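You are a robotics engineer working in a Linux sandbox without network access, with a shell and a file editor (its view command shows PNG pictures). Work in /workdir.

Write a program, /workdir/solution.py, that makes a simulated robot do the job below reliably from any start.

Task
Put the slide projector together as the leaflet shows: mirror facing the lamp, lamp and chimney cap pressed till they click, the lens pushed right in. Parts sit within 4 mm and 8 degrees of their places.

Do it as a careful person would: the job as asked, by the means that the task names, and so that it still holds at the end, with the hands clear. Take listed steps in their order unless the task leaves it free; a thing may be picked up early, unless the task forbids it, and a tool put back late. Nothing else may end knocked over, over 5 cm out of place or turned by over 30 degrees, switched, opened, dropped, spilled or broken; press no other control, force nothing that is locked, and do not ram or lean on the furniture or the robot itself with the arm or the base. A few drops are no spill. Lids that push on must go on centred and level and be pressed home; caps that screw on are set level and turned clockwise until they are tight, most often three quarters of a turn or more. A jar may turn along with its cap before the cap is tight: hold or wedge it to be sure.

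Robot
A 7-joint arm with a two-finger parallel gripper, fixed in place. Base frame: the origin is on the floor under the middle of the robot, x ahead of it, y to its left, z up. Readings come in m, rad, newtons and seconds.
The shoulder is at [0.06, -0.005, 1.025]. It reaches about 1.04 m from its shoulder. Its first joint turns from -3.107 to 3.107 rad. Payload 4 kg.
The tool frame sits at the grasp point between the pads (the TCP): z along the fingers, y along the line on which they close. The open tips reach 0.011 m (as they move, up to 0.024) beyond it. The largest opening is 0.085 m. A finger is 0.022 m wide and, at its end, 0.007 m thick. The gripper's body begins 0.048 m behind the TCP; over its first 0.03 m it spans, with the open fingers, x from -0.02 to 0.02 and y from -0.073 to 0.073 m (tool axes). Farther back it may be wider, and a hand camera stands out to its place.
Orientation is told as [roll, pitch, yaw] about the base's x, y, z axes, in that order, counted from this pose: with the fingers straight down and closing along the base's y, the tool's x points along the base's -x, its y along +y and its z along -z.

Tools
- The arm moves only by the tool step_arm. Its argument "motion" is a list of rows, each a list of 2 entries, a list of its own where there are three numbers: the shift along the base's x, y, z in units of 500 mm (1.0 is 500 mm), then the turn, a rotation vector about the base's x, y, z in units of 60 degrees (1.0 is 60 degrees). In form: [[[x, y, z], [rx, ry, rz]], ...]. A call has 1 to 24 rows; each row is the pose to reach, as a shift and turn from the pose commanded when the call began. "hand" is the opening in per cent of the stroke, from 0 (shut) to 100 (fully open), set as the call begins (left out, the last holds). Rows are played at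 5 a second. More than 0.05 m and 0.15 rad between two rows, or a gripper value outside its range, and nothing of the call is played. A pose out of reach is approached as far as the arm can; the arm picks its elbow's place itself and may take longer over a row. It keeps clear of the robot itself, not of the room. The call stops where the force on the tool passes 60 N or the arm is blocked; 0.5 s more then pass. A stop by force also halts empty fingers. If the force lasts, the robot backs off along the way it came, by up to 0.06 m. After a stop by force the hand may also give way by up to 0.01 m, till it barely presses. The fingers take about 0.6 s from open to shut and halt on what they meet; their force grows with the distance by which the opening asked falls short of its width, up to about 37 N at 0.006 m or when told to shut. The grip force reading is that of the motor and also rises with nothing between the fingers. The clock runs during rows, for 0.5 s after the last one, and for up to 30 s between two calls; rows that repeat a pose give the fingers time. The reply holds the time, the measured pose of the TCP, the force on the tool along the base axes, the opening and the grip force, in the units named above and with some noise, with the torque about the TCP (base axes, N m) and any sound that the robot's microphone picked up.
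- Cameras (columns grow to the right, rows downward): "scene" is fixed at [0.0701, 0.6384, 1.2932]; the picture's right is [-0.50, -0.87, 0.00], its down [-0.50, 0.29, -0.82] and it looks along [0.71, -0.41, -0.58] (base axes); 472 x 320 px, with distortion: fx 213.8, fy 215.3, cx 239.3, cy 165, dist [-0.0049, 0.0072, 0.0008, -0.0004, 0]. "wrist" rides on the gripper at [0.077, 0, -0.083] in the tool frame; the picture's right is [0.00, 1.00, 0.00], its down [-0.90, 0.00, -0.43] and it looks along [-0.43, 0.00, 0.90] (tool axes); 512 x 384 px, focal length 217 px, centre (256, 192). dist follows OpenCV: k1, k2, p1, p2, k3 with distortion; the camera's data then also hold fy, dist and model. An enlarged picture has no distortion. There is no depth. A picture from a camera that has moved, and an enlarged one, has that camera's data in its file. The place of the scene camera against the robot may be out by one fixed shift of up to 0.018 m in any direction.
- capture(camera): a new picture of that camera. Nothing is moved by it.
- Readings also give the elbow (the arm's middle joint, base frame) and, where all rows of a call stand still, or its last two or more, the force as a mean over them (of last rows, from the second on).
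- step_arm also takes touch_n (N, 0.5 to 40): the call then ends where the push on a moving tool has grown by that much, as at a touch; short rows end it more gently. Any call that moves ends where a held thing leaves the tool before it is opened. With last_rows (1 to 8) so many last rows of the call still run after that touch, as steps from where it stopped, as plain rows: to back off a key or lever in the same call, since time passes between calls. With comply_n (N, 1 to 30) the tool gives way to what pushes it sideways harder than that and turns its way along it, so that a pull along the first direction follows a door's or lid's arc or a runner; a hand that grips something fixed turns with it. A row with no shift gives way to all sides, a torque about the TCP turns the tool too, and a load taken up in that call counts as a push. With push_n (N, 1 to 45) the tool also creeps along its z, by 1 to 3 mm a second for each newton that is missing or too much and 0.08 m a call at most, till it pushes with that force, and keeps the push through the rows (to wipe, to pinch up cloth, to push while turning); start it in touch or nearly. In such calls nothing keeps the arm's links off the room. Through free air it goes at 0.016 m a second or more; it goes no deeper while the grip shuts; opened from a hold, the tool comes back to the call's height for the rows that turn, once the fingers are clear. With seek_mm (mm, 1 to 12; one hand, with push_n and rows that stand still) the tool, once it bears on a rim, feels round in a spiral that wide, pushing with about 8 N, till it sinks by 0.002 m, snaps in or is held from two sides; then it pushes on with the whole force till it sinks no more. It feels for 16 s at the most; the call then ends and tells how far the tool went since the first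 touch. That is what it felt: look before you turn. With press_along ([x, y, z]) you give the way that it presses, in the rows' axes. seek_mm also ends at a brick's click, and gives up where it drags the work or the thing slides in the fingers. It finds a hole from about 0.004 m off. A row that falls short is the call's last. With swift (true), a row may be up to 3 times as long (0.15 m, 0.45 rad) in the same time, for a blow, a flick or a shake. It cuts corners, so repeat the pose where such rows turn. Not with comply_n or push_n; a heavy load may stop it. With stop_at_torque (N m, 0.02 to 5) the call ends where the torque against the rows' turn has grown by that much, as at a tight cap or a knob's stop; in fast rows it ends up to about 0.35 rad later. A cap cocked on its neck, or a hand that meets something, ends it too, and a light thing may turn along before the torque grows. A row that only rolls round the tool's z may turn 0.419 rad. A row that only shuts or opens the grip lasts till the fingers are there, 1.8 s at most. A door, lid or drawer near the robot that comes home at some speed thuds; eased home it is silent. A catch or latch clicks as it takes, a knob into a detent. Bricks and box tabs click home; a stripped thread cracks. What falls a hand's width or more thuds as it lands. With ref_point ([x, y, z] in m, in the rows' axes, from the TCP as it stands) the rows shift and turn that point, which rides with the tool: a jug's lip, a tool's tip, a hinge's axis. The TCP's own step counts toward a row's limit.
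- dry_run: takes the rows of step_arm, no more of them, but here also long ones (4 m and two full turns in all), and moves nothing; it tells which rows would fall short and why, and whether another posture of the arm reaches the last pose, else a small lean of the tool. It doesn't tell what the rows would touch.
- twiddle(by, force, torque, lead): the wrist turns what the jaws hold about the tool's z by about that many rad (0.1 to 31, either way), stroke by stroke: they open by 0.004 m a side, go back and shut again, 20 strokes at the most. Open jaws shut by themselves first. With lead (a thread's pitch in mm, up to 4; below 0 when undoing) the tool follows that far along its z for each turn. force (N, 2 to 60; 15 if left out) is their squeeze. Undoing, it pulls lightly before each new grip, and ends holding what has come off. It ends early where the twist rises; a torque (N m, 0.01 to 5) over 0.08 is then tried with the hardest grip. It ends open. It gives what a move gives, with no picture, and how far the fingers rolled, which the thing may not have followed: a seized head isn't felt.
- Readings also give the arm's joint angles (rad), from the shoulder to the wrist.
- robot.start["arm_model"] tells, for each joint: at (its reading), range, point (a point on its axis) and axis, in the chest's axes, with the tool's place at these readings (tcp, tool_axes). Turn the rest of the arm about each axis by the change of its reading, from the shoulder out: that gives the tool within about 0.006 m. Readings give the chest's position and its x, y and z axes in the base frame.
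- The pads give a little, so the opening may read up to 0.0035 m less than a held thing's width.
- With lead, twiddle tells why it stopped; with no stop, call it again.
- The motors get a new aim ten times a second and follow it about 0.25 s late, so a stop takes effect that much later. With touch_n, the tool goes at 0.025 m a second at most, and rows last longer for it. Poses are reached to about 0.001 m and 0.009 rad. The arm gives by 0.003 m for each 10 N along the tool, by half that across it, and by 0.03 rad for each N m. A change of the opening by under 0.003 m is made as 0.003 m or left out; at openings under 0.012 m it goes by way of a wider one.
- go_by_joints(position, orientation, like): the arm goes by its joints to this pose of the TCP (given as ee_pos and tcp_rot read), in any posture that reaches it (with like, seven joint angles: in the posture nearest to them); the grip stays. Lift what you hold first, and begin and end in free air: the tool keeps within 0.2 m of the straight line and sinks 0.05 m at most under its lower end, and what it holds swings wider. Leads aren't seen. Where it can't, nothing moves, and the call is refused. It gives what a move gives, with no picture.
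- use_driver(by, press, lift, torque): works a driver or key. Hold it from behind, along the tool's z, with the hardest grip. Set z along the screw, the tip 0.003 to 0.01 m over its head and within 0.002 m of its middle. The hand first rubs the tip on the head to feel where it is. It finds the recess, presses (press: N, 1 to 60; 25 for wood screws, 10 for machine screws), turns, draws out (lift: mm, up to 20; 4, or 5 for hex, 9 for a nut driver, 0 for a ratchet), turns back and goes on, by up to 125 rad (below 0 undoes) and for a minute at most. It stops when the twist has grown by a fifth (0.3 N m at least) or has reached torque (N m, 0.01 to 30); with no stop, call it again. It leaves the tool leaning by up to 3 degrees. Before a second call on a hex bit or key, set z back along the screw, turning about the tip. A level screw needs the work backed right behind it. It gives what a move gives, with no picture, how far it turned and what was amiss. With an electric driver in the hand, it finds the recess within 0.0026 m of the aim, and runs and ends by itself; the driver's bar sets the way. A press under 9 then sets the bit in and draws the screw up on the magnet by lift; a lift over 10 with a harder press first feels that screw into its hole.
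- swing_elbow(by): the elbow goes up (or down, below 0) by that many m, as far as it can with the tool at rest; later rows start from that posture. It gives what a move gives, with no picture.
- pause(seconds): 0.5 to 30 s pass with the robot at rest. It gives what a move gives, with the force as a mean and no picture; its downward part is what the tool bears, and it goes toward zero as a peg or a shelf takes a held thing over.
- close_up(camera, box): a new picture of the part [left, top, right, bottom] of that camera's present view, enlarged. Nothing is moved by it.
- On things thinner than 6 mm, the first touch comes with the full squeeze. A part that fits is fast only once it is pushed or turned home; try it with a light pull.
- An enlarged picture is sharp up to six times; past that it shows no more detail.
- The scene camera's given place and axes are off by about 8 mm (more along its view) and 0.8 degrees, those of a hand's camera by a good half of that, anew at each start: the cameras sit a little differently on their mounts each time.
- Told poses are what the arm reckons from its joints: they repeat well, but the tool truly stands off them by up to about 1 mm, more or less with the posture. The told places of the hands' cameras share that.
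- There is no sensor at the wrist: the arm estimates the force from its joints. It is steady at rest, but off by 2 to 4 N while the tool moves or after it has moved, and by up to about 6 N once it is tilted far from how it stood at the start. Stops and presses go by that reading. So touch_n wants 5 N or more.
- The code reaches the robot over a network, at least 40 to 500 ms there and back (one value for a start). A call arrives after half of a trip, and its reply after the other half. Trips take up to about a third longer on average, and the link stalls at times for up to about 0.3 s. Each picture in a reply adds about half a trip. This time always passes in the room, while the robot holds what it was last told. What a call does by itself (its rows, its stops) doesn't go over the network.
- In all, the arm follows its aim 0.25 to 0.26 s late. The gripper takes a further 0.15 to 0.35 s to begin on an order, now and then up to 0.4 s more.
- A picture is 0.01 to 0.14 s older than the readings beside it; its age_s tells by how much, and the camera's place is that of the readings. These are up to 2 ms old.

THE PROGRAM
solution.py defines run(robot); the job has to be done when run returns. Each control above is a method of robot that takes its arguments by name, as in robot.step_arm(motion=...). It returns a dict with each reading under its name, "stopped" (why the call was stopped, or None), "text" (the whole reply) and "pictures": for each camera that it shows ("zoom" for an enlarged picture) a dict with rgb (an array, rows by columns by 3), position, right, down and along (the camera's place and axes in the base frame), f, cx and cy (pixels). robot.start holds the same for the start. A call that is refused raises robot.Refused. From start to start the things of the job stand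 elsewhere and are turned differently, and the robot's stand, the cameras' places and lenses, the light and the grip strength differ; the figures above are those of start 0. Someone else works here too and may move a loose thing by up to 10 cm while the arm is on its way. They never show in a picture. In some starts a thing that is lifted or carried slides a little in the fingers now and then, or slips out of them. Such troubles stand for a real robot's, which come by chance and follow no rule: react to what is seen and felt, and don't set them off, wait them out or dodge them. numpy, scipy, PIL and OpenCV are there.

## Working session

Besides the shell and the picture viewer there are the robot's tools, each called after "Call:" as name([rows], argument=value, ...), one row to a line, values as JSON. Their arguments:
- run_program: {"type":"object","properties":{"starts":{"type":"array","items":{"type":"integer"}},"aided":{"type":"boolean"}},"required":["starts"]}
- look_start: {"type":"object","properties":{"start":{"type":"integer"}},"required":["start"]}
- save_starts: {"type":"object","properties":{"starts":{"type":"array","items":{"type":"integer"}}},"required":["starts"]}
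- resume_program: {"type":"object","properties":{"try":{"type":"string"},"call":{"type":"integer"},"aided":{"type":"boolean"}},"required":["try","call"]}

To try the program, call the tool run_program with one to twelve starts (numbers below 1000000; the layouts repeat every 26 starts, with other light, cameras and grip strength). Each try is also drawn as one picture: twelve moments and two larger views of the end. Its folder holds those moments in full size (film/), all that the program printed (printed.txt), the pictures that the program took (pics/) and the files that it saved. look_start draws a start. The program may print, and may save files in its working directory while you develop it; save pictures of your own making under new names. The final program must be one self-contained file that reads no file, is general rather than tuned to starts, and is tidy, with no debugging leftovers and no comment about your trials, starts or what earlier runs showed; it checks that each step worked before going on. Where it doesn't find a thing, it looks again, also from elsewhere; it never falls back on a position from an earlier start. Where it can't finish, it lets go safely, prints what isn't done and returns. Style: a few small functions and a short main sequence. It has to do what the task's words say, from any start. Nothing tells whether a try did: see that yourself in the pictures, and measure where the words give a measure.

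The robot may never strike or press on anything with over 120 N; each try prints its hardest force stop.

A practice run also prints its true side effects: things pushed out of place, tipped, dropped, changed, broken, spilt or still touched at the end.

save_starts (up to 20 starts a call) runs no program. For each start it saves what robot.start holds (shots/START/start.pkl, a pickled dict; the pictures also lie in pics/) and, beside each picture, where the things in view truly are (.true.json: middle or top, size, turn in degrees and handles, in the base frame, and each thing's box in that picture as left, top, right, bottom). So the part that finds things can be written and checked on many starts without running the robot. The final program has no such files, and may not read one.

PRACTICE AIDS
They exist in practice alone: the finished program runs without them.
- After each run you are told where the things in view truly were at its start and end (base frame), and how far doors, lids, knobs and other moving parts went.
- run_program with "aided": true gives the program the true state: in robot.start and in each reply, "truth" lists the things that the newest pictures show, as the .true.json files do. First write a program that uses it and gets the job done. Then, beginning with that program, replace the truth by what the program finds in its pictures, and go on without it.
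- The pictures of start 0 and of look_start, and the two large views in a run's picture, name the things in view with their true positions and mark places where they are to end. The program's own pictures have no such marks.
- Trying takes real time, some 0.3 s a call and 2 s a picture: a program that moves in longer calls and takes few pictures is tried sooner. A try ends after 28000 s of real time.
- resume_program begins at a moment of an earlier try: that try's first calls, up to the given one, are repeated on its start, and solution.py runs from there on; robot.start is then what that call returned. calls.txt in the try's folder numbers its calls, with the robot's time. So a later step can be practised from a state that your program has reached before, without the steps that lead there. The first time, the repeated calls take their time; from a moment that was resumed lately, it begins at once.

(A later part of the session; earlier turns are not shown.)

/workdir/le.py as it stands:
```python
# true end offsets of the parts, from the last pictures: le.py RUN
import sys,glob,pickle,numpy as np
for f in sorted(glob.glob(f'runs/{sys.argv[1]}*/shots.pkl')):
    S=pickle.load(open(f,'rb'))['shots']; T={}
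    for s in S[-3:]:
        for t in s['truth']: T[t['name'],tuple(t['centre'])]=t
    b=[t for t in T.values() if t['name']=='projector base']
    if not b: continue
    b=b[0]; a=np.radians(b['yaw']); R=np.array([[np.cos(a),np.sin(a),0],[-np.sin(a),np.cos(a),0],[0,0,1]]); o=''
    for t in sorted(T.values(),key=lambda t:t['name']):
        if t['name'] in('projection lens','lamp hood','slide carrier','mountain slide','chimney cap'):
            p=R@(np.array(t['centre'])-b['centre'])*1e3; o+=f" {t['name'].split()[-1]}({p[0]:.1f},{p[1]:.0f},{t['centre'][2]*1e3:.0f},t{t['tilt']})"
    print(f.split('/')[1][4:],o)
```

Call:
run_program(starts=[52,53,55,57,59,60,62,63,68,69,72,74], aided=true)

```text
start 52: the program ran to its end; ended at 735 s after 303 calls; force stops 0; side effects: none; picture: runs/033_start52/film.png
truly, at the start (base frame, m): projector base middle [0.645, 0.064, 0.782], turned -18.0 degrees; lamp mirror middle [0.624, 0.392, 0.779], turned -90.0 degrees; condenser lens middle [0.624, 0.43, 0.779], turned -90.0 degrees; heat filter middle [0.624, 0.316, 0.779], turned -90.0 degrees; condenser lens middle [0.624, 0.354, 0.779], turned -90.0 degrees; lamp hood middle [0.824, 0.419, 0.785], turned -66.0 degrees; slide carrier middle [0.633, -0.1, 0.773], turned -112.0 degrees; mountain slide middle [0.625, -0.147, 0.769], turned -112.0 degrees; mountain slide middle [0.611, -0.182, 0.769], turned -112.0 degrees; projection lens middle [0.589, -0.235, 0.781], turned -112.0 degrees; projector lamp middle [0.506, 0.29, 0.753], turned 167.0 degrees; chimney cap middle [0.776, -0.181, 0.751], turned 47.0 degrees
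truly, at the end (base frame, m): projector base middle [0.645, 0.064, 0.782], turned -18.0 degrees; heat filter middle [0.644, 0.065, 0.784], turned -18.0 degrees; lamp hood middle [0.609, 0.075, 0.809], turned -18.0 degrees; slide carrier middle [0.698, 0.015, 0.777], turned -18.0 degrees; mountain slide middle [0.708, 0.045, 0.794], turned -18.0 degrees; mountain slide middle [0.688, -0.015, 0.794], turned -17.0 degrees; projection lens middle [0.754, 0.029, 0.793], turned -18.0 degrees; chimney cap middle [0.581, 0.084, 0.858], turned -110.0 degrees; slide block middle [0.615, -0.173, 0.754], turned -112.0 degrees

start 53: the program ran to its end; ended at 892 s after 395 calls; force stops 0; side effects: none; picture: runs/033_start53/film.png
truly, at the start (base frame, m): projector base middle [0.676, 0.098, 0.782], turned 21.0 degrees; lamp mirror middle [0.496, 0.372, 0.779], turned -88.0 degrees; condenser lens middle [0.494, 0.41, 0.779], turned -88.0 degrees; heat filter middle [0.498, 0.296, 0.779], turned -88.0 degrees; condenser lens middle [0.497, 0.334, 0.779], turned -88.0 degrees; lamp hood middle [0.837, 0.453, 0.785], turned -104.0 degrees; slide carrier middle [0.612, -0.06, 0.773], turned -68.0 degrees; mountain slide middle [0.639, -0.098, 0.769], turned -68.0 degrees; mountain slide middle [0.653, -0.133, 0.769], turned -68.0 degrees; projection lens middle [0.674, -0.187, 0.781], turned -68.0 degrees; projector lamp middle [0.64, 0.228, 0.752], turned 83.0 degrees; chimney cap middle [0.814, -0.126, 0.751], turned 76.0 degrees; slide block middle [0.65, -0.125, 0.754], turned -68.0 degrees
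truly, at the end (base frame, m): projector base middle [0.655, 0.094, 0.782], turned 21.0 degrees; condenser lens middle [0.679, 0.103, 0.784], turned 21.0 degrees; lamp hood middle [0.622, 0.081, 0.809], turned 21.0 degrees; slide carrier middle [0.727, 0.089, 0.777], turned 21.0 degrees; mountain slide middle [0.562, 0.314, 0.752], turned -178.0 degrees; mountain slide middle [0.653, -0.133, 0.769], turned -68.0 degrees; projection lens middle [0.674, -0.187, 0.781], turned -68.0 degrees; chimney cap middle [0.594, 0.07, 0.858], turned 8.0 degrees; optics block middle [0.497, 0.338, 0.75], turned -88.0 degrees

start 55: the program ran to its end; ended at 601 s after 266 calls; force stops 0; side effects: none; picture: runs/033_start55/film.png
truly, at the start (base frame, m): projector base middle [0.623, -0.015, 0.782], turned 171.0 degrees; lamp mirror middle [0.526, 0.35, 0.779], turned -111.0 degrees; condenser lens middle [0.54, 0.386, 0.779], turned -111.0 degrees; heat filter middle [0.498, 0.279, 0.779], turned -111.0 degrees; condenser lens middle [0.512, 0.315, 0.779], turned -111.0 degrees; lamp hood middle [0.764, 0.2, 0.785], turned -97.0 degrees; slide carrier middle [0.576, -0.171, 0.773], turned -105.0 degrees; mountain slide middle [0.575, -0.217, 0.769], turned -105.0 degrees; mountain slide middle [0.565, -0.254, 0.769], turned -105.0 degrees; projection lens middle [0.549, -0.309, 0.781], turned -105.0 degrees; projector lamp middle [0.584, 0.161, 0.753], turned -46.0 degrees; chimney cap middle [0.702, -0.259, 0.751], turned -30.0 degrees; slide block middle [0.567, -0.246, 0.754], turned -105.0 degrees
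truly, at the end (base frame, m): projector base middle [0.623, -0.015, 0.782], turned 171.0 degrees; lamp hood middle [0.66, -0.02, 0.809], turned 171.0 degrees; slide carrier middle [0.562, 0.026, 0.777], turned 171.0 degrees; mountain slide middle [0.558, -0.004, 0.794], turned 171.0 degrees; mountain slide middle [0.567, 0.058, 0.794], turned 172.0 degrees; projection lens middle [0.51, 0.002, 0.793], turned 171.0 degrees; chimney cap middle [0.689, -0.025, 0.858], turned 173.0 degrees; slide block middle [0.567, -0.246, 0.754], turned -105.0 degrees

start 57: the program ran to its end; ended at 572 s after 256 calls; force stops 0; side effects: none; picture: runs/033_start57/film.png
truly, at the start (base frame, m): projector base middle [0.591, -0.012, 0.782], turned 10.0 degrees; lamp mirror middle [0.431, 0.354, 0.779], turned -87.0 degrees; condenser lens middle [0.429, 0.392, 0.779], turned -87.0 degrees; heat filter middle [0.436, 0.278, 0.779], turned -87.0 degrees; condenser lens middle [0.433, 0.316, 0.779], turned -87.0 degrees; lamp hood middle [0.651, 0.403, 0.785], turned -1.0 degrees; slide carrier middle [0.48, -0.203, 0.773], turned -90.0 degrees; mountain slide middle [0.491, -0.249, 0.769], turned -90.0 degrees; mountain slide middle [0.491, -0.287, 0.769], turned -90.0 degrees; projection lens middle [0.49, -0.344, 0.781], turned -90.0 degrees; projector lamp middle [0.551, 0.27, 0.753], turned 65.0 degrees; chimney cap middle [0.706, -0.163, 0.751], turned -97.0 degrees; optics block middle [0.433, 0.32, 0.75], turned -87.0 degrees
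truly, at the end (base frame, m): projector base middle [0.591, -0.012, 0.782], turned 10.0 degrees; heat filter middle [0.59, -0.013, 0.784], turned 10.0 degrees; condenser lens middle [0.616, -0.008, 0.784], turned 10.0 degrees; lamp hood middle [0.555, -0.019, 0.809], turned 10.0 degrees; slide carrier middle [0.662, -0.031, 0.777], turned 10.0 degrees; mountain slide middle [0.657, -0.001, 0.794], turned 10.0 degrees; mountain slide middle [0.668, -0.062, 0.794], turned 11.0 degrees; projection lens middle [0.703, 0.009, 0.793], turned 10.0 degrees; chimney cap middle [0.526, -0.024, 0.858], turned 157.0 degrees; slide block middle [0.49, -0.278, 0.754], turned -90.0 degrees

start 59: the program ran to its end; ended at 809 s after 370 calls; force stops 0; side effects: none; picture: runs/033_start59/film.png
truly, at the start (base frame, m): projector base middle [0.577, 0.026, 0.782], turned -89.0 degrees; lamp mirror middle [0.521, 0.454, 0.779], turned -99.0 degrees; condenser lens middle [0.527, 0.492, 0.779], turned -99.0 degrees; heat filter middle [0.508, 0.379, 0.779], turned -99.0 degrees; condenser lens middle [0.514, 0.417, 0.779], turned -99.0 degrees; lamp hood middle [0.743, 0.182, 0.785], turned -20.0 degrees; slide carrier middle [0.537, -0.18, 0.773], turned -80.0 degrees; mountain slide middle [0.555, -0.223, 0.769], turned -80.0 degrees; mountain slide middle [0.562, -0.261, 0.769], turned -80.0 degrees; projection lens middle [0.572, -0.317, 0.781], turned -80.0 degrees; projector lamp middle [0.715, 0.316, 0.753], turned -155.0 degrees; chimney cap middle [0.716, -0.105, 0.751], turned 88.0 degrees; slide block middle [0.56, -0.252, 0.754], turned -80.0 degrees
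truly, at the end (base frame, m): projector base middle [0.576, 0.026, 0.782], turned -89.0 degrees; condenser lens middle [0.576, 0.0, 0.783], turned -89.0 degrees; lamp hood middle [0.575, 0.063, 0.809], turned -89.0 degrees; slide carrier middle [0.522, -0.04, 0.784], turned -90.0 degrees; mountain slide middle [0.554, -0.222, 0.776], turned -80.0 degrees; mountain slide middle [0.562, -0.26, 0.769], turned -80.0 degrees; projection lens middle [0.572, -0.317, 0.781], turned -80.0 degrees; chimney cap middle [0.575, 0.093, 0.858], turned -126.0 degrees; slide block middle [0.56, -0.252, 0.754], turned -80.0 degrees

start 60: the program ran to its end; ended at 612 s after 289 calls; force stops 0; side effects: none; picture: runs/033_start60/film.png
truly, at the start (base frame, m): projector base middle [0.713, 0.076, 0.782], turned -98.0 degrees; lamp mirror middle [0.571, 0.328, 0.779], turned -91.0 degrees; condenser lens middle [0.571, 0.366, 0.779], turned -91.0 degrees; heat filter middle [0.57, 0.252, 0.779], turned -91.0 degrees; condenser lens middle [0.57, 0.29, 0.779], turned -91.0 degrees; lamp hood middle [0.803, 0.343, 0.785], turned 52.0 degrees; slide carrier middle [0.579, -0.311, 0.773], turned -74.0 degrees; mountain slide middle [0.602, -0.352, 0.769], turned -74.0 degrees; mountain slide middle [0.613, -0.388, 0.769], turned -74.0 degrees; projection lens middle [0.629, -0.443, 0.781], turned -74.0 degrees; projector lamp middle [0.578, -0.017, 0.753], turned 134.0 degrees; chimney cap middle [0.741, -0.147, 0.751], turned -141.0 degrees; slide block middle [0.61, -0.38, 0.754], turned -74.0 degrees; optics block middle [0.57, 0.294, 0.75], turned -91.0 degrees
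truly, at the end (base frame, m): projector base middle [0.713, 0.076, 0.782], turned -98.0 degrees; lamp hood middle [0.718, 0.113, 0.809], turned -98.0 degrees; slide carrier middle [0.673, 0.015, 0.777], turned -98.0 degrees; mountain slide middle [0.703, 0.011, 0.794], turned -98.0 degrees; mountain slide middle [0.641, 0.019, 0.794], turned -98.0 degrees; projection lens middle [0.697, -0.037, 0.793], turned -98.0 degrees; chimney cap middle [0.723, 0.142, 0.858], turned -4.0 degrees; optics block middle [0.569, 0.294, 0.75], turned -91.0 degrees

start 62: the program ran to its end; ended at 704 s after 288 calls; force stops 0; side effects: none; picture: runs/033_start62/film.png
truly, at the start (base frame, m): projector base middle [0.529, 0.168, 0.782], turned -107.0 degrees; lamp mirror middle [0.564, 0.51, 0.779], turned -89.0 degrees; condenser lens middle [0.563, 0.548, 0.779], turned -89.0 degrees; heat filter middle [0.565, 0.434, 0.779], turned -89.0 degrees; condenser lens middle [0.565, 0.472, 0.779], turned -89.0 degrees; lamp hood middle [0.804, 0.481, 0.785], turned -4.0 degrees; slide carrier middle [0.619, -0.065, 0.773], turned -54.0 degrees; mountain slide middle [0.655, -0.096, 0.769], turned -54.0 degrees; mountain slide middle [0.677, -0.126, 0.769], turned -54.0 degrees; projection lens middle [0.711, -0.172, 0.781], turned -54.0 degrees; projector lamp middle [0.497, 0.372, 0.753], turned -14.0 degrees; chimney cap middle [0.687, 0.132, 0.751], turned 100.0 degrees; slide block middle [0.672, -0.119, 0.754], turned -54.0 degrees
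truly, at the end (base frame, m): projector base middle [0.532, 0.172, 0.782], turned -107.0 degrees; heat filter middle [0.532, 0.172, 0.784], turned -107.0 degrees; condenser lens middle [0.525, 0.147, 0.784], turned -107.0 degrees; lamp hood middle [0.543, 0.207, 0.809], turned -107.0 degrees; slide carrier middle [0.484, 0.118, 0.777], turned -107.0 degrees; mountain slide middle [0.513, 0.109, 0.794], turned -107.0 degrees; mountain slide middle [0.455, 0.127, 0.794], turned -107.0 degrees; projection lens middle [0.499, 0.063, 0.793], turned -107.0 degrees; chimney cap middle [0.551, 0.236, 0.858], turned -20.0 degrees

start 63: the program ran to its end; ended at 569 s after 269 calls; force stops 0; side effects: none; picture: runs/033_start63/film.png
truly, at the start (base frame, m): projector base middle [0.674, -0.033, 0.782], turned 152.0 degrees; lamp mirror middle [0.625, 0.255, 0.779], turned -93.0 degrees; condenser lens middle [0.627, 0.293, 0.779], turned -93.0 degrees; heat filter middle [0.622, 0.179, 0.779], turned -93.0 degrees; condenser lens middle [0.624, 0.217, 0.779], turned -93.0 degrees; lamp hood middle [0.837, 0.358, 0.785], turned 69.0 degrees; slide carrier middle [0.573, -0.208, 0.773], turned -71.0 degrees; mountain slide middle [0.598, -0.247, 0.769], turned -71.0 degrees; mountain slide middle [0.611, -0.283, 0.769], turned -71.0 degrees; projection lens middle [0.63, -0.337, 0.781], turned -71.0 degrees; projector lamp middle [0.744, 0.169, 0.753], turned 76.0 degrees; chimney cap middle [0.795, -0.232, 0.751], turned -75.0 degrees; slide block middle [0.608, -0.275, 0.754], turned -71.0 degrees
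truly, at the end (base frame, m): projector base middle [0.674, -0.033, 0.782], turned 152.0 degrees; heat filter middle [0.676, -0.033, 0.784], turned 152.0 degrees; condenser lens middle [0.651, -0.02, 0.784], turned 152.0 degrees; lamp hood middle [0.707, -0.05, 0.809], turned 152.0 degrees; slide carrier middle [0.631, 0.026, 0.777], turned 152.0 degrees; mountain slide middle [0.615, -0.001, 0.794], turned 152.0 degrees; mountain slide middle [0.645, 0.054, 0.794], turned 152.0 degrees; projection lens middle [0.573, 0.021, 0.793], turned 152.0 degrees; chimney cap middle [0.733, -0.064, 0.858], turned -69.0 degrees; optics block middle [0.623, 0.221, 0.75], turned -93.0 degrees; slide block middle [0.608, -0.275, 0.754], turned -71.0 degrees

start 68: the program ran to its end; ended at 588 s after 259 calls; force stops 0; side effects: none; picture: runs/033_start68/film.png
truly, at the start (base frame, m): projector base middle [0.608, 0.042, 0.782], turned 31.0 degrees; lamp mirror middle [0.504, 0.348, 0.779], turned -75.0 degrees; condenser lens middle [0.494, 0.385, 0.779], turned -75.0 degrees; heat filter middle [0.523, 0.275, 0.779], turned -75.0 degrees; condenser lens middle [0.513, 0.311, 0.779], turned -75.0 degrees; lamp hood middle [0.773, 0.326, 0.785], turned 162.0 degrees; slide carrier middle [0.703, -0.277, 0.773], turned -112.0 degrees; mountain slide middle [0.696, -0.323, 0.769], turned -112.0 degrees; mountain slide middle [0.682, -0.358, 0.769], turned -112.0 degrees; projection lens middle [0.66, -0.412, 0.781], turned -112.0 degrees; projector lamp middle [0.637, 0.268, 0.753], turned 162.0 degrees; chimney cap middle [0.782, -0.138, 0.751], turned 33.0 degrees
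truly, at the end (base frame, m): projector base middle [0.608, 0.042, 0.782], turned 31.0 degrees; lamp hood middle [0.578, 0.024, 0.809], turned 31.0 degrees; slide carrier middle [0.681, 0.048, 0.777], turned 31.0 degrees; mountain slide middle [0.666, 0.075, 0.794], turned 31.0 degrees; mountain slide middle [0.697, 0.022, 0.794], turned 31.0 degrees; projection lens middle [0.706, 0.1, 0.793], turned 31.0 degrees; chimney cap middle [0.552, 0.009, 0.858], turned -72.0 degrees; optics block middle [0.512, 0.315, 0.75], turned -75.0 degrees

start 69: the program ran to its end; ended at 596 s after 282 calls; force stops 0; side effects: none; picture: runs/033_start69/film.png
truly, at the start (base frame, m): projector base middle [0.668, 0.073, 0.782], turned -13.0 degrees; lamp mirror middle [0.563, 0.426, 0.779], turned -89.0 degrees; condenser lens middle [0.562, 0.464, 0.779], turned -89.0 degrees; heat filter middle [0.564, 0.35, 0.779], turned -89.0 degrees; condenser lens middle [0.563, 0.388, 0.779], turned -89.0 degrees; lamp hood middle [0.829, 0.434, 0.785], turned 62.0 degrees; slide carrier middle [0.494, -0.097, 0.773], turned -94.0 degrees; mountain slide middle [0.502, -0.143, 0.769], turned -94.0 degrees; mountain slide middle [0.5, -0.181, 0.769], turned -94.0 degrees; projection lens middle [0.496, -0.238, 0.781], turned -94.0 degrees; projector lamp middle [0.474, 0.257, 0.753], turned -25.0 degrees; chimney cap middle [0.689, -0.089, 0.751], turned -100.0 degrees; optics block middle [0.563, 0.392, 0.75], turned -89.0 degrees
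truly, at the end (base frame, m): projector base middle [0.668, 0.073, 0.782], turned -13.0 degrees; lamp hood middle [0.633, 0.081, 0.809], turned -13.0 degrees; slide carrier middle [0.726, 0.028, 0.777], turned -13.0 degrees; mountain slide middle [0.733, 0.058, 0.794], turned -13.0 degrees; mountain slide middle [0.719, -0.002, 0.794], turned -13.0 degrees; projection lens middle [0.781, 0.047, 0.793], turned -13.0 degrees; chimney cap middle [0.604, 0.088, 0.858], turned 129.0 degrees; slide block middle [0.5, -0.169, 0.754], turned -94.0 degrees

start 72: the program ran to its end; ended at 753 s after 322 calls; force stops 0; side effects: none; picture: runs/033_start72/film.png
truly, at the start (base frame, m): projector base middle [0.509, -0.006, 0.782], turned 73.0 degrees; lamp mirror middle [0.462, 0.407, 0.779], turned -65.0 degrees; condenser lens middle [0.446, 0.442, 0.779], turned -65.0 degrees; heat filter middle [0.494, 0.338, 0.779], turned -65.0 degrees; condenser lens middle [0.478, 0.373, 0.779], turned -65.0 degrees; lamp hood middle [0.688, 0.267, 0.785], turned -117.0 degrees; slide carrier middle [0.608, -0.268, 0.773], turned -101.0 degrees; mountain slide middle [0.609, -0.314, 0.769], turned -101.0 degrees; mountain slide middle [0.602, -0.352, 0.769], turned -101.0 degrees; projection lens middle [0.591, -0.408, 0.781], turned -101.0 degrees; projector lamp middle [0.477, 0.198, 0.753], turned -157.0 degrees; chimney cap middle [0.656, -0.054, 0.751], turned -15.0 degrees; slide block middle [0.604, -0.343, 0.754], turned -101.0 degrees
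truly, at the end (base frame, m): projector base middle [0.509, -0.006, 0.782], turned 73.0 degrees; heat filter middle [0.51, -0.006, 0.784], turned 73.0 degrees; condenser lens middle [0.517, 0.019, 0.784], turned 73.0 degrees; lamp hood middle [0.499, -0.041, 0.809], turned 73.0 degrees; slide carrier middle [0.558, 0.049, 0.777], turned 73.0 degrees; mountain slide middle [0.529, 0.058, 0.794], turned 73.0 degrees; mountain slide middle [0.588, 0.04, 0.794], turned 74.0 degrees; projection lens middle [0.542, 0.103, 0.793], turned 73.0 degrees; chimney cap middle [0.491, -0.069, 0.858], turned -72.0 degrees

start 74: the program ran to its end; ended at 666 s after 307 calls; force stops 0; side effects: none; picture: runs/033_start74/film.png
truly, at the start (base frame, m): projector base middle [0.705, 0.034, 0.782], turned 12.0 degrees; lamp mirror middle [0.652, 0.371, 0.779], turned -69.0 degrees; condenser lens middle [0.639, 0.406, 0.779], turned -69.0 degrees; heat filter middle [0.679, 0.3, 0.779], turned -69.0 degrees; condenser lens middle [0.666, 0.335, 0.779], turned -69.0 degrees; lamp hood middle [0.843, 0.287, 0.785], turned -134.0 degrees; slide carrier middle [0.647, -0.19, 0.773], turned -81.0 degrees; mountain slide middle [0.665, -0.233, 0.769], turned -81.0 degrees; mountain slide middle [0.67, -0.271, 0.769], turned -81.0 degrees; projection lens middle [0.679, -0.327, 0.781], turned -81.0 degrees; projector lamp middle [0.712, 0.146, 0.753], turned -103.0 degrees; chimney cap middle [0.793, -0.163, 0.751], turned 170.0 degrees; optics block middle [0.664, 0.339, 0.75], turned -69.0 degrees
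truly, at the end (base frame, m): projector base middle [0.664, 0.031, 0.782], turned 12.0 degrees; lamp hood middle [0.629, 0.022, 0.809], turned 12.0 degrees; slide carrier middle [0.736, 0.015, 0.777], turned 12.0 degrees; mountain slide middle [0.729, 0.046, 0.794], turned 12.0 degrees; mountain slide middle [0.743, -0.016, 0.794], turned 12.0 degrees; projection lens middle [0.777, 0.055, 0.793], turned 13.0 degrees; chimney cap middle [0.601, 0.016, 0.858], turned 47.0 degrees
```

```bash
cd /workdir; python3 cm.py 033 | cut -c1-260; python3 le.py 033
```

```text
## start52 lamp: lamp.20(0,0°) lamp.23(2,0°) lamp.22(0,0°) lamp.22(0,0°) lamp.25(1,0°) lamp.25(1,0°) 123*[2.5,-15.4,0.8] rear cond: !!a pose was out of reach!! !!a pose was out of reach!! !!a pose was out of reach!! heat filt: S123 heat.66(4,0°) heat.66(4,1°) 
## start53 lamp: lamp.17(0,0°) lamp.17(0,0°) 12*[1.1,-1.6,0.5] heat filt: heat.62(6,0°)<slid[-0.7,0.1,5.9]err[0.1,-0.2,0.4]> heat.58(6,0°)<slid[-0.4,0.1,6.7]err[-0.3,-0.1,-0.1]> 1 hood: PLAN>  hood.19(4,2°)<slid[1.0,0.5,6.6]err[2.0,-0.7,-3.7]> hood.16(7,0°) !!
## start55 lamp: lamp.15(1,0°) lamp.15(1,0°) 12*[1.5,-1.7,0.9] heat filt: 1 chim cap: 123* slid carr: 1 seco slid:  seco.24(0,1°) !!the second slide sits askew!! seco slid:[3.4,8.8,4.0] lens:  END 890s
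## start57 lamp: lamp.17(0,0°) lamp.17(0,0°) 123*[1.1,-1.8,0.1] heat filt: 1 f:hood-.00 hood: 12 chim cap: 12* firs slid: S lens:  END 908s
## start59 lamp: PLAN> lamp.14(0,0°) lamp.15(0,0°)  lamp.24(0,0°) lamp.24(0,0°) S12*[0.2,-3.8,1.0] heat filt: S12 chim cap: 12* slid carr: 1 firs slid: S !!the first slide does not go in!! firs slid: !!row 2: touch!! firs slid: PLAN- PLAN- !!the first slide ca
## start60 lamp: lamp.25(2,0°) lamp.25(2,0°) lamp.23(1,0°) lamp.23(1,0°) lamp.20(0,0°) lamp.20(0,0°) 12* fron cond: 123 !!the front condenser does not go in!! fron cond: fron.60(5,2°)<slid[-3.0,-1.0,-5.0]err[-0.7,0.7,1.0]> fron.51(5,1°)<slid[-2.8,-1.2,-5.4]err
## start62 lamp: lamp.22(1,0°) lamp.22(0,0°) lamp.22(0,0°) lamp.23(1,0°)<slid[-2.5,0.5,2.0]err[3.5,-0.4,-1.5]> 123*[0.8,-5.3,1.6] fron cond: 1 heat filt: S12[2.8,1.5,3.5] hood: 12 chim cap: S12* chim.73(6,1°) slid carr: 1 firs slid: S !!the first slide does no
## start63 lamp: PLAN> lamp.23(1,0°) lamp.16(1,0°) lamp.19(2,0°)  lamp.23(2,2°) lamp.23(2,1°) lamp.21(0,0°) lamp.21(0,0°) lamp.19(0,0°) lamp.19(0,0°) 12*[0.7,-3.1,0.3] mirr: mirr.86(5,1°)<slid[-0.4,0.9,4.6]err[-0.3,-0.7,0.4]> mirr.76(5,1°)<slid[-0.2,0.6,4.4]er
## start68 lamp: lamp.23(0,0°) lamp.23(0,0°) lamp.19(0,0°) lamp.19(0,0°) 12* heat filt: 1 hood: 12[0.8,2.0,1.1] chim cap: 123* slid carr:  f:slidbloc-.11 lens:  END 889s
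## start69 lamp: lamp.21(0,0°) lamp.21(0,0°) 123*[0.5,-3.0,0.3] heat filt: S12 f:hood-.00 hood: 1 chim cap: 12* slid carr: 1 firs slid: !!row 5: the held thing left the tool!! firs slid: firs.50(5,1°)<slid[0.6,0.2,6.1]err[1.3,0.1,-0.8]> firs.56(5,1°)<slid[0.2,
## start72 lamp: PLAN> lamp.14(0,0°) lamp.14(0,0°)  12*[1.5,-1.7,2.7] mirr: 123 !!the mirror does not go in!! mirr: mirr.75(10,0°)<slid[1.0,0.5,-10.7]err[-1.1,-0.6,0.6]> mirr.68(10,0°)<slid[0.8,-0.1,-10.8]err[-0.7,0.1,0.4]> 12 heat filt: S12 heat.59(2,4°)[1.3,
## start74 lamp: PLAN> lamp.24(2,1°) lamp.25(2,1°) lamp.20(1,0°) lamp.20(1,0°) lamp.18(0,0°) lamp.18(0,0°)<slid[-3.1,0.0,0.9]err[0.9,0.2,0.2]>  lamp.23(0,0°) lamp.23(0,0°) lamp.22(0,0°) lamp.23(0,0°) 12* heat filt: S12 hood: PLAN> chim cap: * slid carr: PLAN- 
start52  cap(-67.0,-1,858,t0) hood(-37.6,-1,809,t0) slide(65.8,1,794,t0) slide(65.3,-62,794,t0) lens(114.5,0,793,t11) carrier(65.5,-30,777,t0)
start53  cap(-65.5,-1,858,t0) hood(-35.5,-0,809,t0) slide(-8.0,239,752,t70) slide(-83.2,-211,769,t0) lens(-83.0,-269,781,t0) carrier(65.4,-30,777,t0)
start55  cap(-66.8,-0,858,t0) hood(-37.3,-1,809,t0) slide(65.9,-1,794,t0) slide(66.7,-63,794,t0) lens(114.3,1,793,t1) carrier(66.7,-31,777,t0)
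start57  cap(-66.1,-1,858,t0) hood(-36.7,-1,809,t0) slide(66.9,-1,794,t0) slide(67.1,-63,794,t0) lens(113.9,1,793,t4) carrier(66.6,-31,777,t0)
start59  cap(-67.0,0,858,t0) hood(-37.0,-0,809,t0) slide(-127.2,105,1122,t47) slide(285.7,-19,769,t0) slide(-268.0,-55,1114,t35) slide(66.0,-1,914,t0) lens(342.9,-10,781,t0) carrier(65.1,-54,784,t32)
start60  cap(-66.7,1,858,t0) hood(-37.3,-0,809,t0) slide(65.8,-1,794,t0) slide(66.5,-63,794,t0) lens(114.1,-0,793,t7) carrier(66.0,-31,777,t0)
start62  cap(-66.8,-1,858,t0) hood(-36.7,0,809,t0) slide(65.8,0,794,t0) slide(65.5,-60,794,t0) lens(113.9,0,793,t4) carrier(65.7,-30,777,t0)
start63  cap(-66.6,-0,858,t0) hood(-37.1,-0,809,t0) slide(67.1,-1,794,t0) slide(66.4,-63,794,t0) lens(114.5,-0,793,t6) carrier(65.7,-32,777,t0)
start68  cap(-65.0,1,858,t0) hood(-35.0,0,809,t0) slide(66.7,-2,794,t2) slide(66.0,-63,794,t2) lens(113.9,-1,793,t1) carrier(65.7,-32,777,t0)
start69  cap(-65.7,0,858,t0) hood(-35.9,-0,809,t0) slide(66.7,0,794,t0) slide(66.6,-62,794,t0) lens(116.0,0,793,t2) carrier(66.6,-31,777,t0)
start72  cap(-65.5,-1,858,t0) hood(-36.4,-1,809,t0) slide(67.1,-0,794,t0) slide(67.1,-62,794,t0) lens(113.9,0,793,t2) carrier(66.9,-31,777,t0)
start74  cap(-64.7,-2,858,t0) hood(-36.1,-2,809,t0) slide(66.7,1,794,t0) slide(67.5,-62,794,t0) lens(115.5,-0,793,t3) carrier(67.1,-31,777,t0)
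```

```bash
cd /workdir; cat src/d_arm.py src/e_kit.py
```

```text
# ---------------------------------------------------------------- moving the arm

SHOULDER, UPPER_ARM, FOREARM, HAND = np.array([60, 0, 1025.0]), 420.8, 314.3, 309.5


def joints(T):
    """The elbow's and the three wrist angles for these tool poses, with the elbow up."""
    wrist = T[..., :3, 3] - HAND * T[..., :3, 2] - SHOULDER
    bend = (norm(wrist, axis=-1) ** 2 - UPPER_ARM ** 2 - FOREARM ** 2) / (2 * UPPER_ARM * FOREARM)
    elbow = np.arccos(np.clip(bend, -1, 1))
    drop = np.arctan2(UPPER_ARM * np.sin(elbow), FOREARM + UPPER_ARM * np.cos(elbow))[..., None]
    side = unit(np.cross(Z, wrist))
    fore = np.cos(drop) * unit(wrist) + np.sin(drop) * np.cross(side, unit(wrist))
    M = np.stack([np.cross(side, fore), side, fore], -2) @ T[..., :3, :3]
    return (elbow, np.arctan2(M[..., 1, 2], M[..., 0, 2]), np.arccos(np.clip(M[..., 2, 2], -1, 1)),
            np.arctan2(M[..., 2, 1], M[..., 2, 0]))


def slack(T):
    """How far (rad) the arm stays from the limits of its reach; below 0 it is out of reach."""
    elbow, roll, pitch, spin = joints(T)
    return np.min([elbow - 0.3, 2.4 - elbow, 2.4 - abs(roll), pitch - 0.3, 1.95 - pitch, 3 - abs(spin)], 0)


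def azimuth(point):
    """The direction from the shoulder to the point, in degrees."""
    return np.arctan2(point[1] - SHOULDER[1], point[0] - SHOULDER[0]) / DEG


def facing(point, lean, yaw):
    """The tool at this point, leant away from the robot and turned about its z, in degrees."""
    return pose(point) @ turned(Z, azimuth(point)) @ turned(Y, -lean) @ turned(Z, yaw) @ DOWN


def lean_and_yaw(T):
    """The tool's lean from straight down (a rotation vector), and its yaw before leaning."""
    axis = np.cross(-Z, T[:3, 2])
    lean = unit(axis) * np.arctan2(norm(axis), -T[2, 2])
    upright = pose(turn=-lean) @ T @ DOWN
    return lean, np.arctan2(upright[1, 0], upright[0, 0])


def glide(A, B, stride):
    """The poses that lead from A to B, turning the way round that the last joint allows."""
    (lean_a, yaw_a), (lean_b, yaw_b) = lean_and_yaw(A), lean_and_yaw(B)
    shift = B[:3, 3] - A[:3, 3]

    def poses(turn):
        count = max(norm(shift), 280 * (norm(lean_b - lean_a) + abs(turn))) / stride
        return np.array([pose(A[:3, 3] + t * shift, lean_a + t * (lean_b - lean_a))
                         @ pose(turn=(yaw_a + t * turn) * Z) @ DOWN
                         for t in np.linspace(0, 1, int(count) + 2)])

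    turn = (yaw_b - yaw_a + np.pi) % (2 * np.pi) - np.pi
    spins = joints(poses(turn))[3]
    return poses(turn + spins[-1] - np.unwrap(spins)[-1])[1:]


def path(poses, stride):
    return np.concatenate([glide(A, B, stride) for A, B in zip(poses, poses[1:])])


class Arm:
    """The robot, in mm and pose matrices."""

    def __init__(self, robot):
        self.robot, self.clicks = robot, 0
        self.note(robot.start)

    def note(self, reply, aim=None):
        """Notes a reply. The aim is kept where the tool stands on it as nearly as it can."""
        self.reply, self.width = reply, reply["grip_width"] * 1000
        self.clicks += "snap" in str(reply.get("heard"))
        turn = Rotation.from_euler("xyz", reply["tcp_rot"]).as_matrix()
        self.pose = pose(np.array(reply["ee_pos"]) * 1000, turn) @ DOWN
        limit = np.repeat([0.6, 0.005], 3)
        self.aim = self.pose if aim is None else nudge(self.pose, np.clip(change(self.pose, aim), -limit, limit))

    def play(self, poses, **options):
        """Plays one call's rows; tells whether it ran to its end."""
        rows = [change(self.aim, T) for T in poses]
        motion = [[list(row[:3] / 500), list(row[3:] / (60 * DEG))] for row in rows]
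        self.note(self.robot.step_arm(motion=motion, **options), poses[-1])
        if "out of reach" in self.reply["text"]:
            raise Trouble("a pose was out of reach")
        return not self.reply["stopped"]

    def reach(self, *goals, stride=40, **options):
        """Goes through the goals in straight lines; tells whether it got there unstopped."""
        rows = [*path([self.aim, *goals], stride), goals[-1]]
        return all(self.play(part, **options) for part in np.array_split(rows, (len(rows) + 19) // 20))

    def move(self, *goals, **options):
        if not self.reach(*goals, **options):
            raise Trouble(f"the arm stopped: {self.reply['stopped']}")

    def grip(self, opening):
        self.play([self.aim] * 2, hand=float(np.clip(opening / FULL_OPENING * 100, 0, 100)))

    def push(self, direction, force, rows=8, **options):
        self.play([self.aim] * rows, push_n=force, press_along=list(direction), **options)

    def press(self, direction, most, done):
        """Pushes harder and harder till done() or up to this force, and eases off again."""
        force = 0
        while force < most and not done():
            force = min(force + 10, most)
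            self.push(direction, force)
        if force > 10:
            self.push(direction, 6, rows=5)

    def swing_to(self, T):
        """Goes to a pose high over the table by the joints, into the posture with the elbow up."""
        elbow, roll, pitch, spin = map(float, joints(T))
        like = [azimuth(T[:3, 3] - HAND * T[:3, 2]) * DEG, 0.3, 0, elbow, roll, pitch, spin]
        orientation = Rotation.from_matrix((T @ DOWN)[:3, :3]).as_euler("xyz")
        self.note(self.robot.go_by_joints(position=list(T[:3, 3] / 1000), orientation=list(orientation), like=like))

    def raise_elbow(self):
        """Brings the elbow back up if it has sunk to one side."""
        side = unit(np.cross(Z, self.pose[:3, 3] - HAND * self.pose[:3, 2] - SHOULDER))
        if abs(side @ (np.array(self.reply["elbow"]) * 1000 - SHOULDER)) > 70:
            self.note(self.robot.swing_elbow(by=0.2), self.aim)


# ---------------------------------------------------------------- what goes where

# The fingers close to this width round a point of the part, their tips so far past it. The cost tells against it.
Grip = namedtuple("Grip", "point width bite yaws cost", defaults=[0])

ROUND, ACROSS, FACES = tuple(range(0, 360, 15)), (0, 180), (90, 270)
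UPRIGHT, LYING = [np.eye(4)], [turned(Y, 90)]
ANY_SIDE = [turned(Y, angle) for angle in (0, 90, 180, 270)] + [turned(X, 90), turned(X, -90)]


@dataclass(eq=False)
class Seat:
    """A place for a part, and how deep and towards where it is open, in its holder's frame."""
    holder: object
    place: np.ndarray
    depth: float = 0
    mouth: tuple = (0, 0, 1)
    fall: float = 0  # the last stretch, which the part goes by itself

    @property
    def pose(self):
        return self.holder.pose @ self.place

    @property
    def out(self):
        return self.holder.pose[:3, :3] @ self.mouth

    @property
    def release(self):
        """The seat at the height at which the fingers let go."""
        return replace(self, place=pose(self.fall * Z) @ self.place, depth=self.depth - self.fall, fall=0)

    def turns(self, angles):
        """The same seat with the part turned about its own z by each of these angles."""
        return [replace(self, place=self.place @ turned(Z, angle)) for angle in angles]


@dataclass(eq=False)
class Thing:
    """A thing in the room. Its place is kept in its holder's frame; without a holder, it is where it was lost."""
    name: str
    shape: Shape = None
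    home: Seat = None
    packing: Seat = None
    grips: tuple = ()
    crown: tuple = None  # where it is pressed, if it goes in from above
    force: float = 0  # the hardest push that it gets
    twins: tuple = (0,)  # the turns about its z that leave it as it was
    clicks: bool = False
    clicked: bool = False
    holder: object = None
    place: np.ndarray = None
    level: bool = True  # whether it stands or lies flat

    @property
    def pose(self):
        return self.holder.pose @ self.place if self.holder else self.place

    @property
    def body(self):
        return self.shape, self.pose

    @property
    def middle(self):
        return apply(self.pose, self.shape.middle)

    @property
    def carriers(self):
        """The thing itself, its holder, and so on down to the table or the arm."""
        return [self] + (self.holder.carriers if isinstance(self.holder, Thing) else [self.holder])

    @property
    def nearest_home(self):
        return min(self.home.turns(self.twins), key=lambda seat: norm(seat.pose - self.pose))

    @property
    def misfit(self):
        """How far the part is from its home: across its seat and out of it (mm), and in degrees."""
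        offset = inv(self.nearest_home.pose) @ self.pose
        shift = apply(offset, self.shape.middle) - self.shape.middle
        angle = np.arccos(min(offset[2, 2], 1)) if self.twins == ROUND else norm(change(np.eye(4), offset)[3:])
        return norm(shift[:2]), shift[2], angle / DEG

    @property
    def at_home(self):
        """Whether the part has its foot in its home, straight or not."""
        foot = (inv(self.home.pose) @ self.pose)[:3, 3]
        return norm(foot[:2]) < 5 and abs(foot[2]) < self.home.depth - 2 and self.misfit[2] < 20

    @property
    def entered(self):
        """Whether the part stands straight in its home, however deep."""
        if self.holder is not self.home.holder:
            return False
        across, out, angle = self.misfit
        return self.clicked or (across < 3 and out > -8 and angle < 6)

    @property
    def seated(self):
        return self.entered and (self.clicked if self.clicks else self.misfit[1] < 2.5)

    @property
    def settled(self):
        """Whether it lies as steadily as it can."""
        return self.level and steady(self.shape, self.pose)

    @property
    def lost(self):
        return not self.holder and self.place is not None

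    @property
    def fallen(self):
        """Whether it is a part that has been lost, and may lie in any way."""
        return bool(self.home) and self.lost

    @property
    def in_place(self):
        return not self.home or self.entered

    @property
    def out(self):
        """The direction in which the part comes out of where it is."""
        return self.home.out if self.holder is self.home.holder else Z

    def settle(self, T, holder=None):
        self.holder = holder or self.holder
        self.place = inv(self.holder.pose) @ T

    def lose(self):
        self.place, self.holder = self.pose, None

    def astray(self, how):
        """The trouble to raise when the thing is not as was thought. A part will then be sought anew."""
        if self.home:
            self.lose()
        return Trouble(f"the {self.name} {how}")


def kit():
    """The things that stay where they are, and the parts in the leaflet's order."""
    base, leaflet = Thing("base", BASE), Thing("leaflet", LEAFLET)
    slides, optics = Thing("slide block", SLIDE_BLOCK), Thing("optics block", OPTICS_BLOCK)

    def optic(name, shape, x, packed_x, twins=(0, 180)):
        grips = (Grip((0, 0, 54), 49.3, 9, ACROSS), Grip((0, 0, 63), 7.7, 12, FACES, 0.5),
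                 *[Grip((0, 0, z), 49.3, 8, ACROSS, cost) for z, cost in ((63, 0.4), (38, 0.5), (12, 0.7))])
        return Thing(name, shape, Seat(base, pose((x, 0, 8)), 16), Seat(optics, pose((packed_x, 0, 4)), 16),
                     grips, (0, 0, 70.3), 30, twins)

    def slide(name, y, packed_x):
        grips = (Grip((0, 0, 42), 3, 15, FACES), *[Grip((0, 0, z), 49.6, 8, ACROSS, 1) for z in (42, 25)])
        return Thing(name, SLIDE, Seat(carrier, pose((0, y, 22)), 36, fall=12),
                     Seat(slides, pose((packed_x, 0, 4)), 16), grips, (0, 0, 49.5), 10, (0, 180))

    lamp = Thing("lamp", LAMP, Seat(base, pose((-66, 0, 8.5)), 15), None,
                 (Grip((0, 0, 48), 25, 10, ROUND),), (0, 0, 71), 45, ROUND, clicks=True)
    hood = Thing("hood", HOOD, Seat(base, pose((-36.5, 0, 24)), 6), None,
                 (Grip((-29.6, 0, 80), 40, 8, FACES), Grip((-29.6, 0, 80), 40, 8, ROUND, 0.15)), (8, 0, 69.3), 20)
    cap = Thing("chimney cap", CAP, Seat(hood, pose((-29.6, 0, 82.5)), 8), None,
                (Grip((0, 0, 13), 48, 8, ROUND),), (0, 0, 23), 45, ROUND, clicks=True)
    carrier = Thing("slide carrier", CARRIER, Seat(base, pose((66, -31, 8)), 16), Seat(slides, pose((-75, -11, 4)), 16),
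                    (Grip((0, -31, 32), 12, 12, FACES), Grip((0, -8, 54), 12, 5, FACES, 0.9)), (0, 31, 28.6), 30)
    lens = Thing("lens", LENS, Seat(base, pose((85.2, 0, 53.5)) @ turned(Y, 90), 39, (1, 0, 0)),
                 Seat(slides, pose((37, 0, 40.5)) @ turned(Y, 90), 10),
                 (Grip((0, 0, 52), 39.5, 16, ROUND), Grip((0, 0, 59), 39.5, 16, ROUND, 0.15)), None, 10, ROUND)
    parts = [lamp, optic("mirror", MIRROR, -100, -34, (0,)), optic("rear condenser", CONDENSER, -30, -72),
             optic("front condenser", CONDENSER, 26, 4), optic("heat filter", FILTER, -2, 42), hood, cap,
             carrier, slide("first slide", 31, -29.7), slide("second slide", -31, 8.3), lens]
    return [base, leaflet, slides, optics], parts
```

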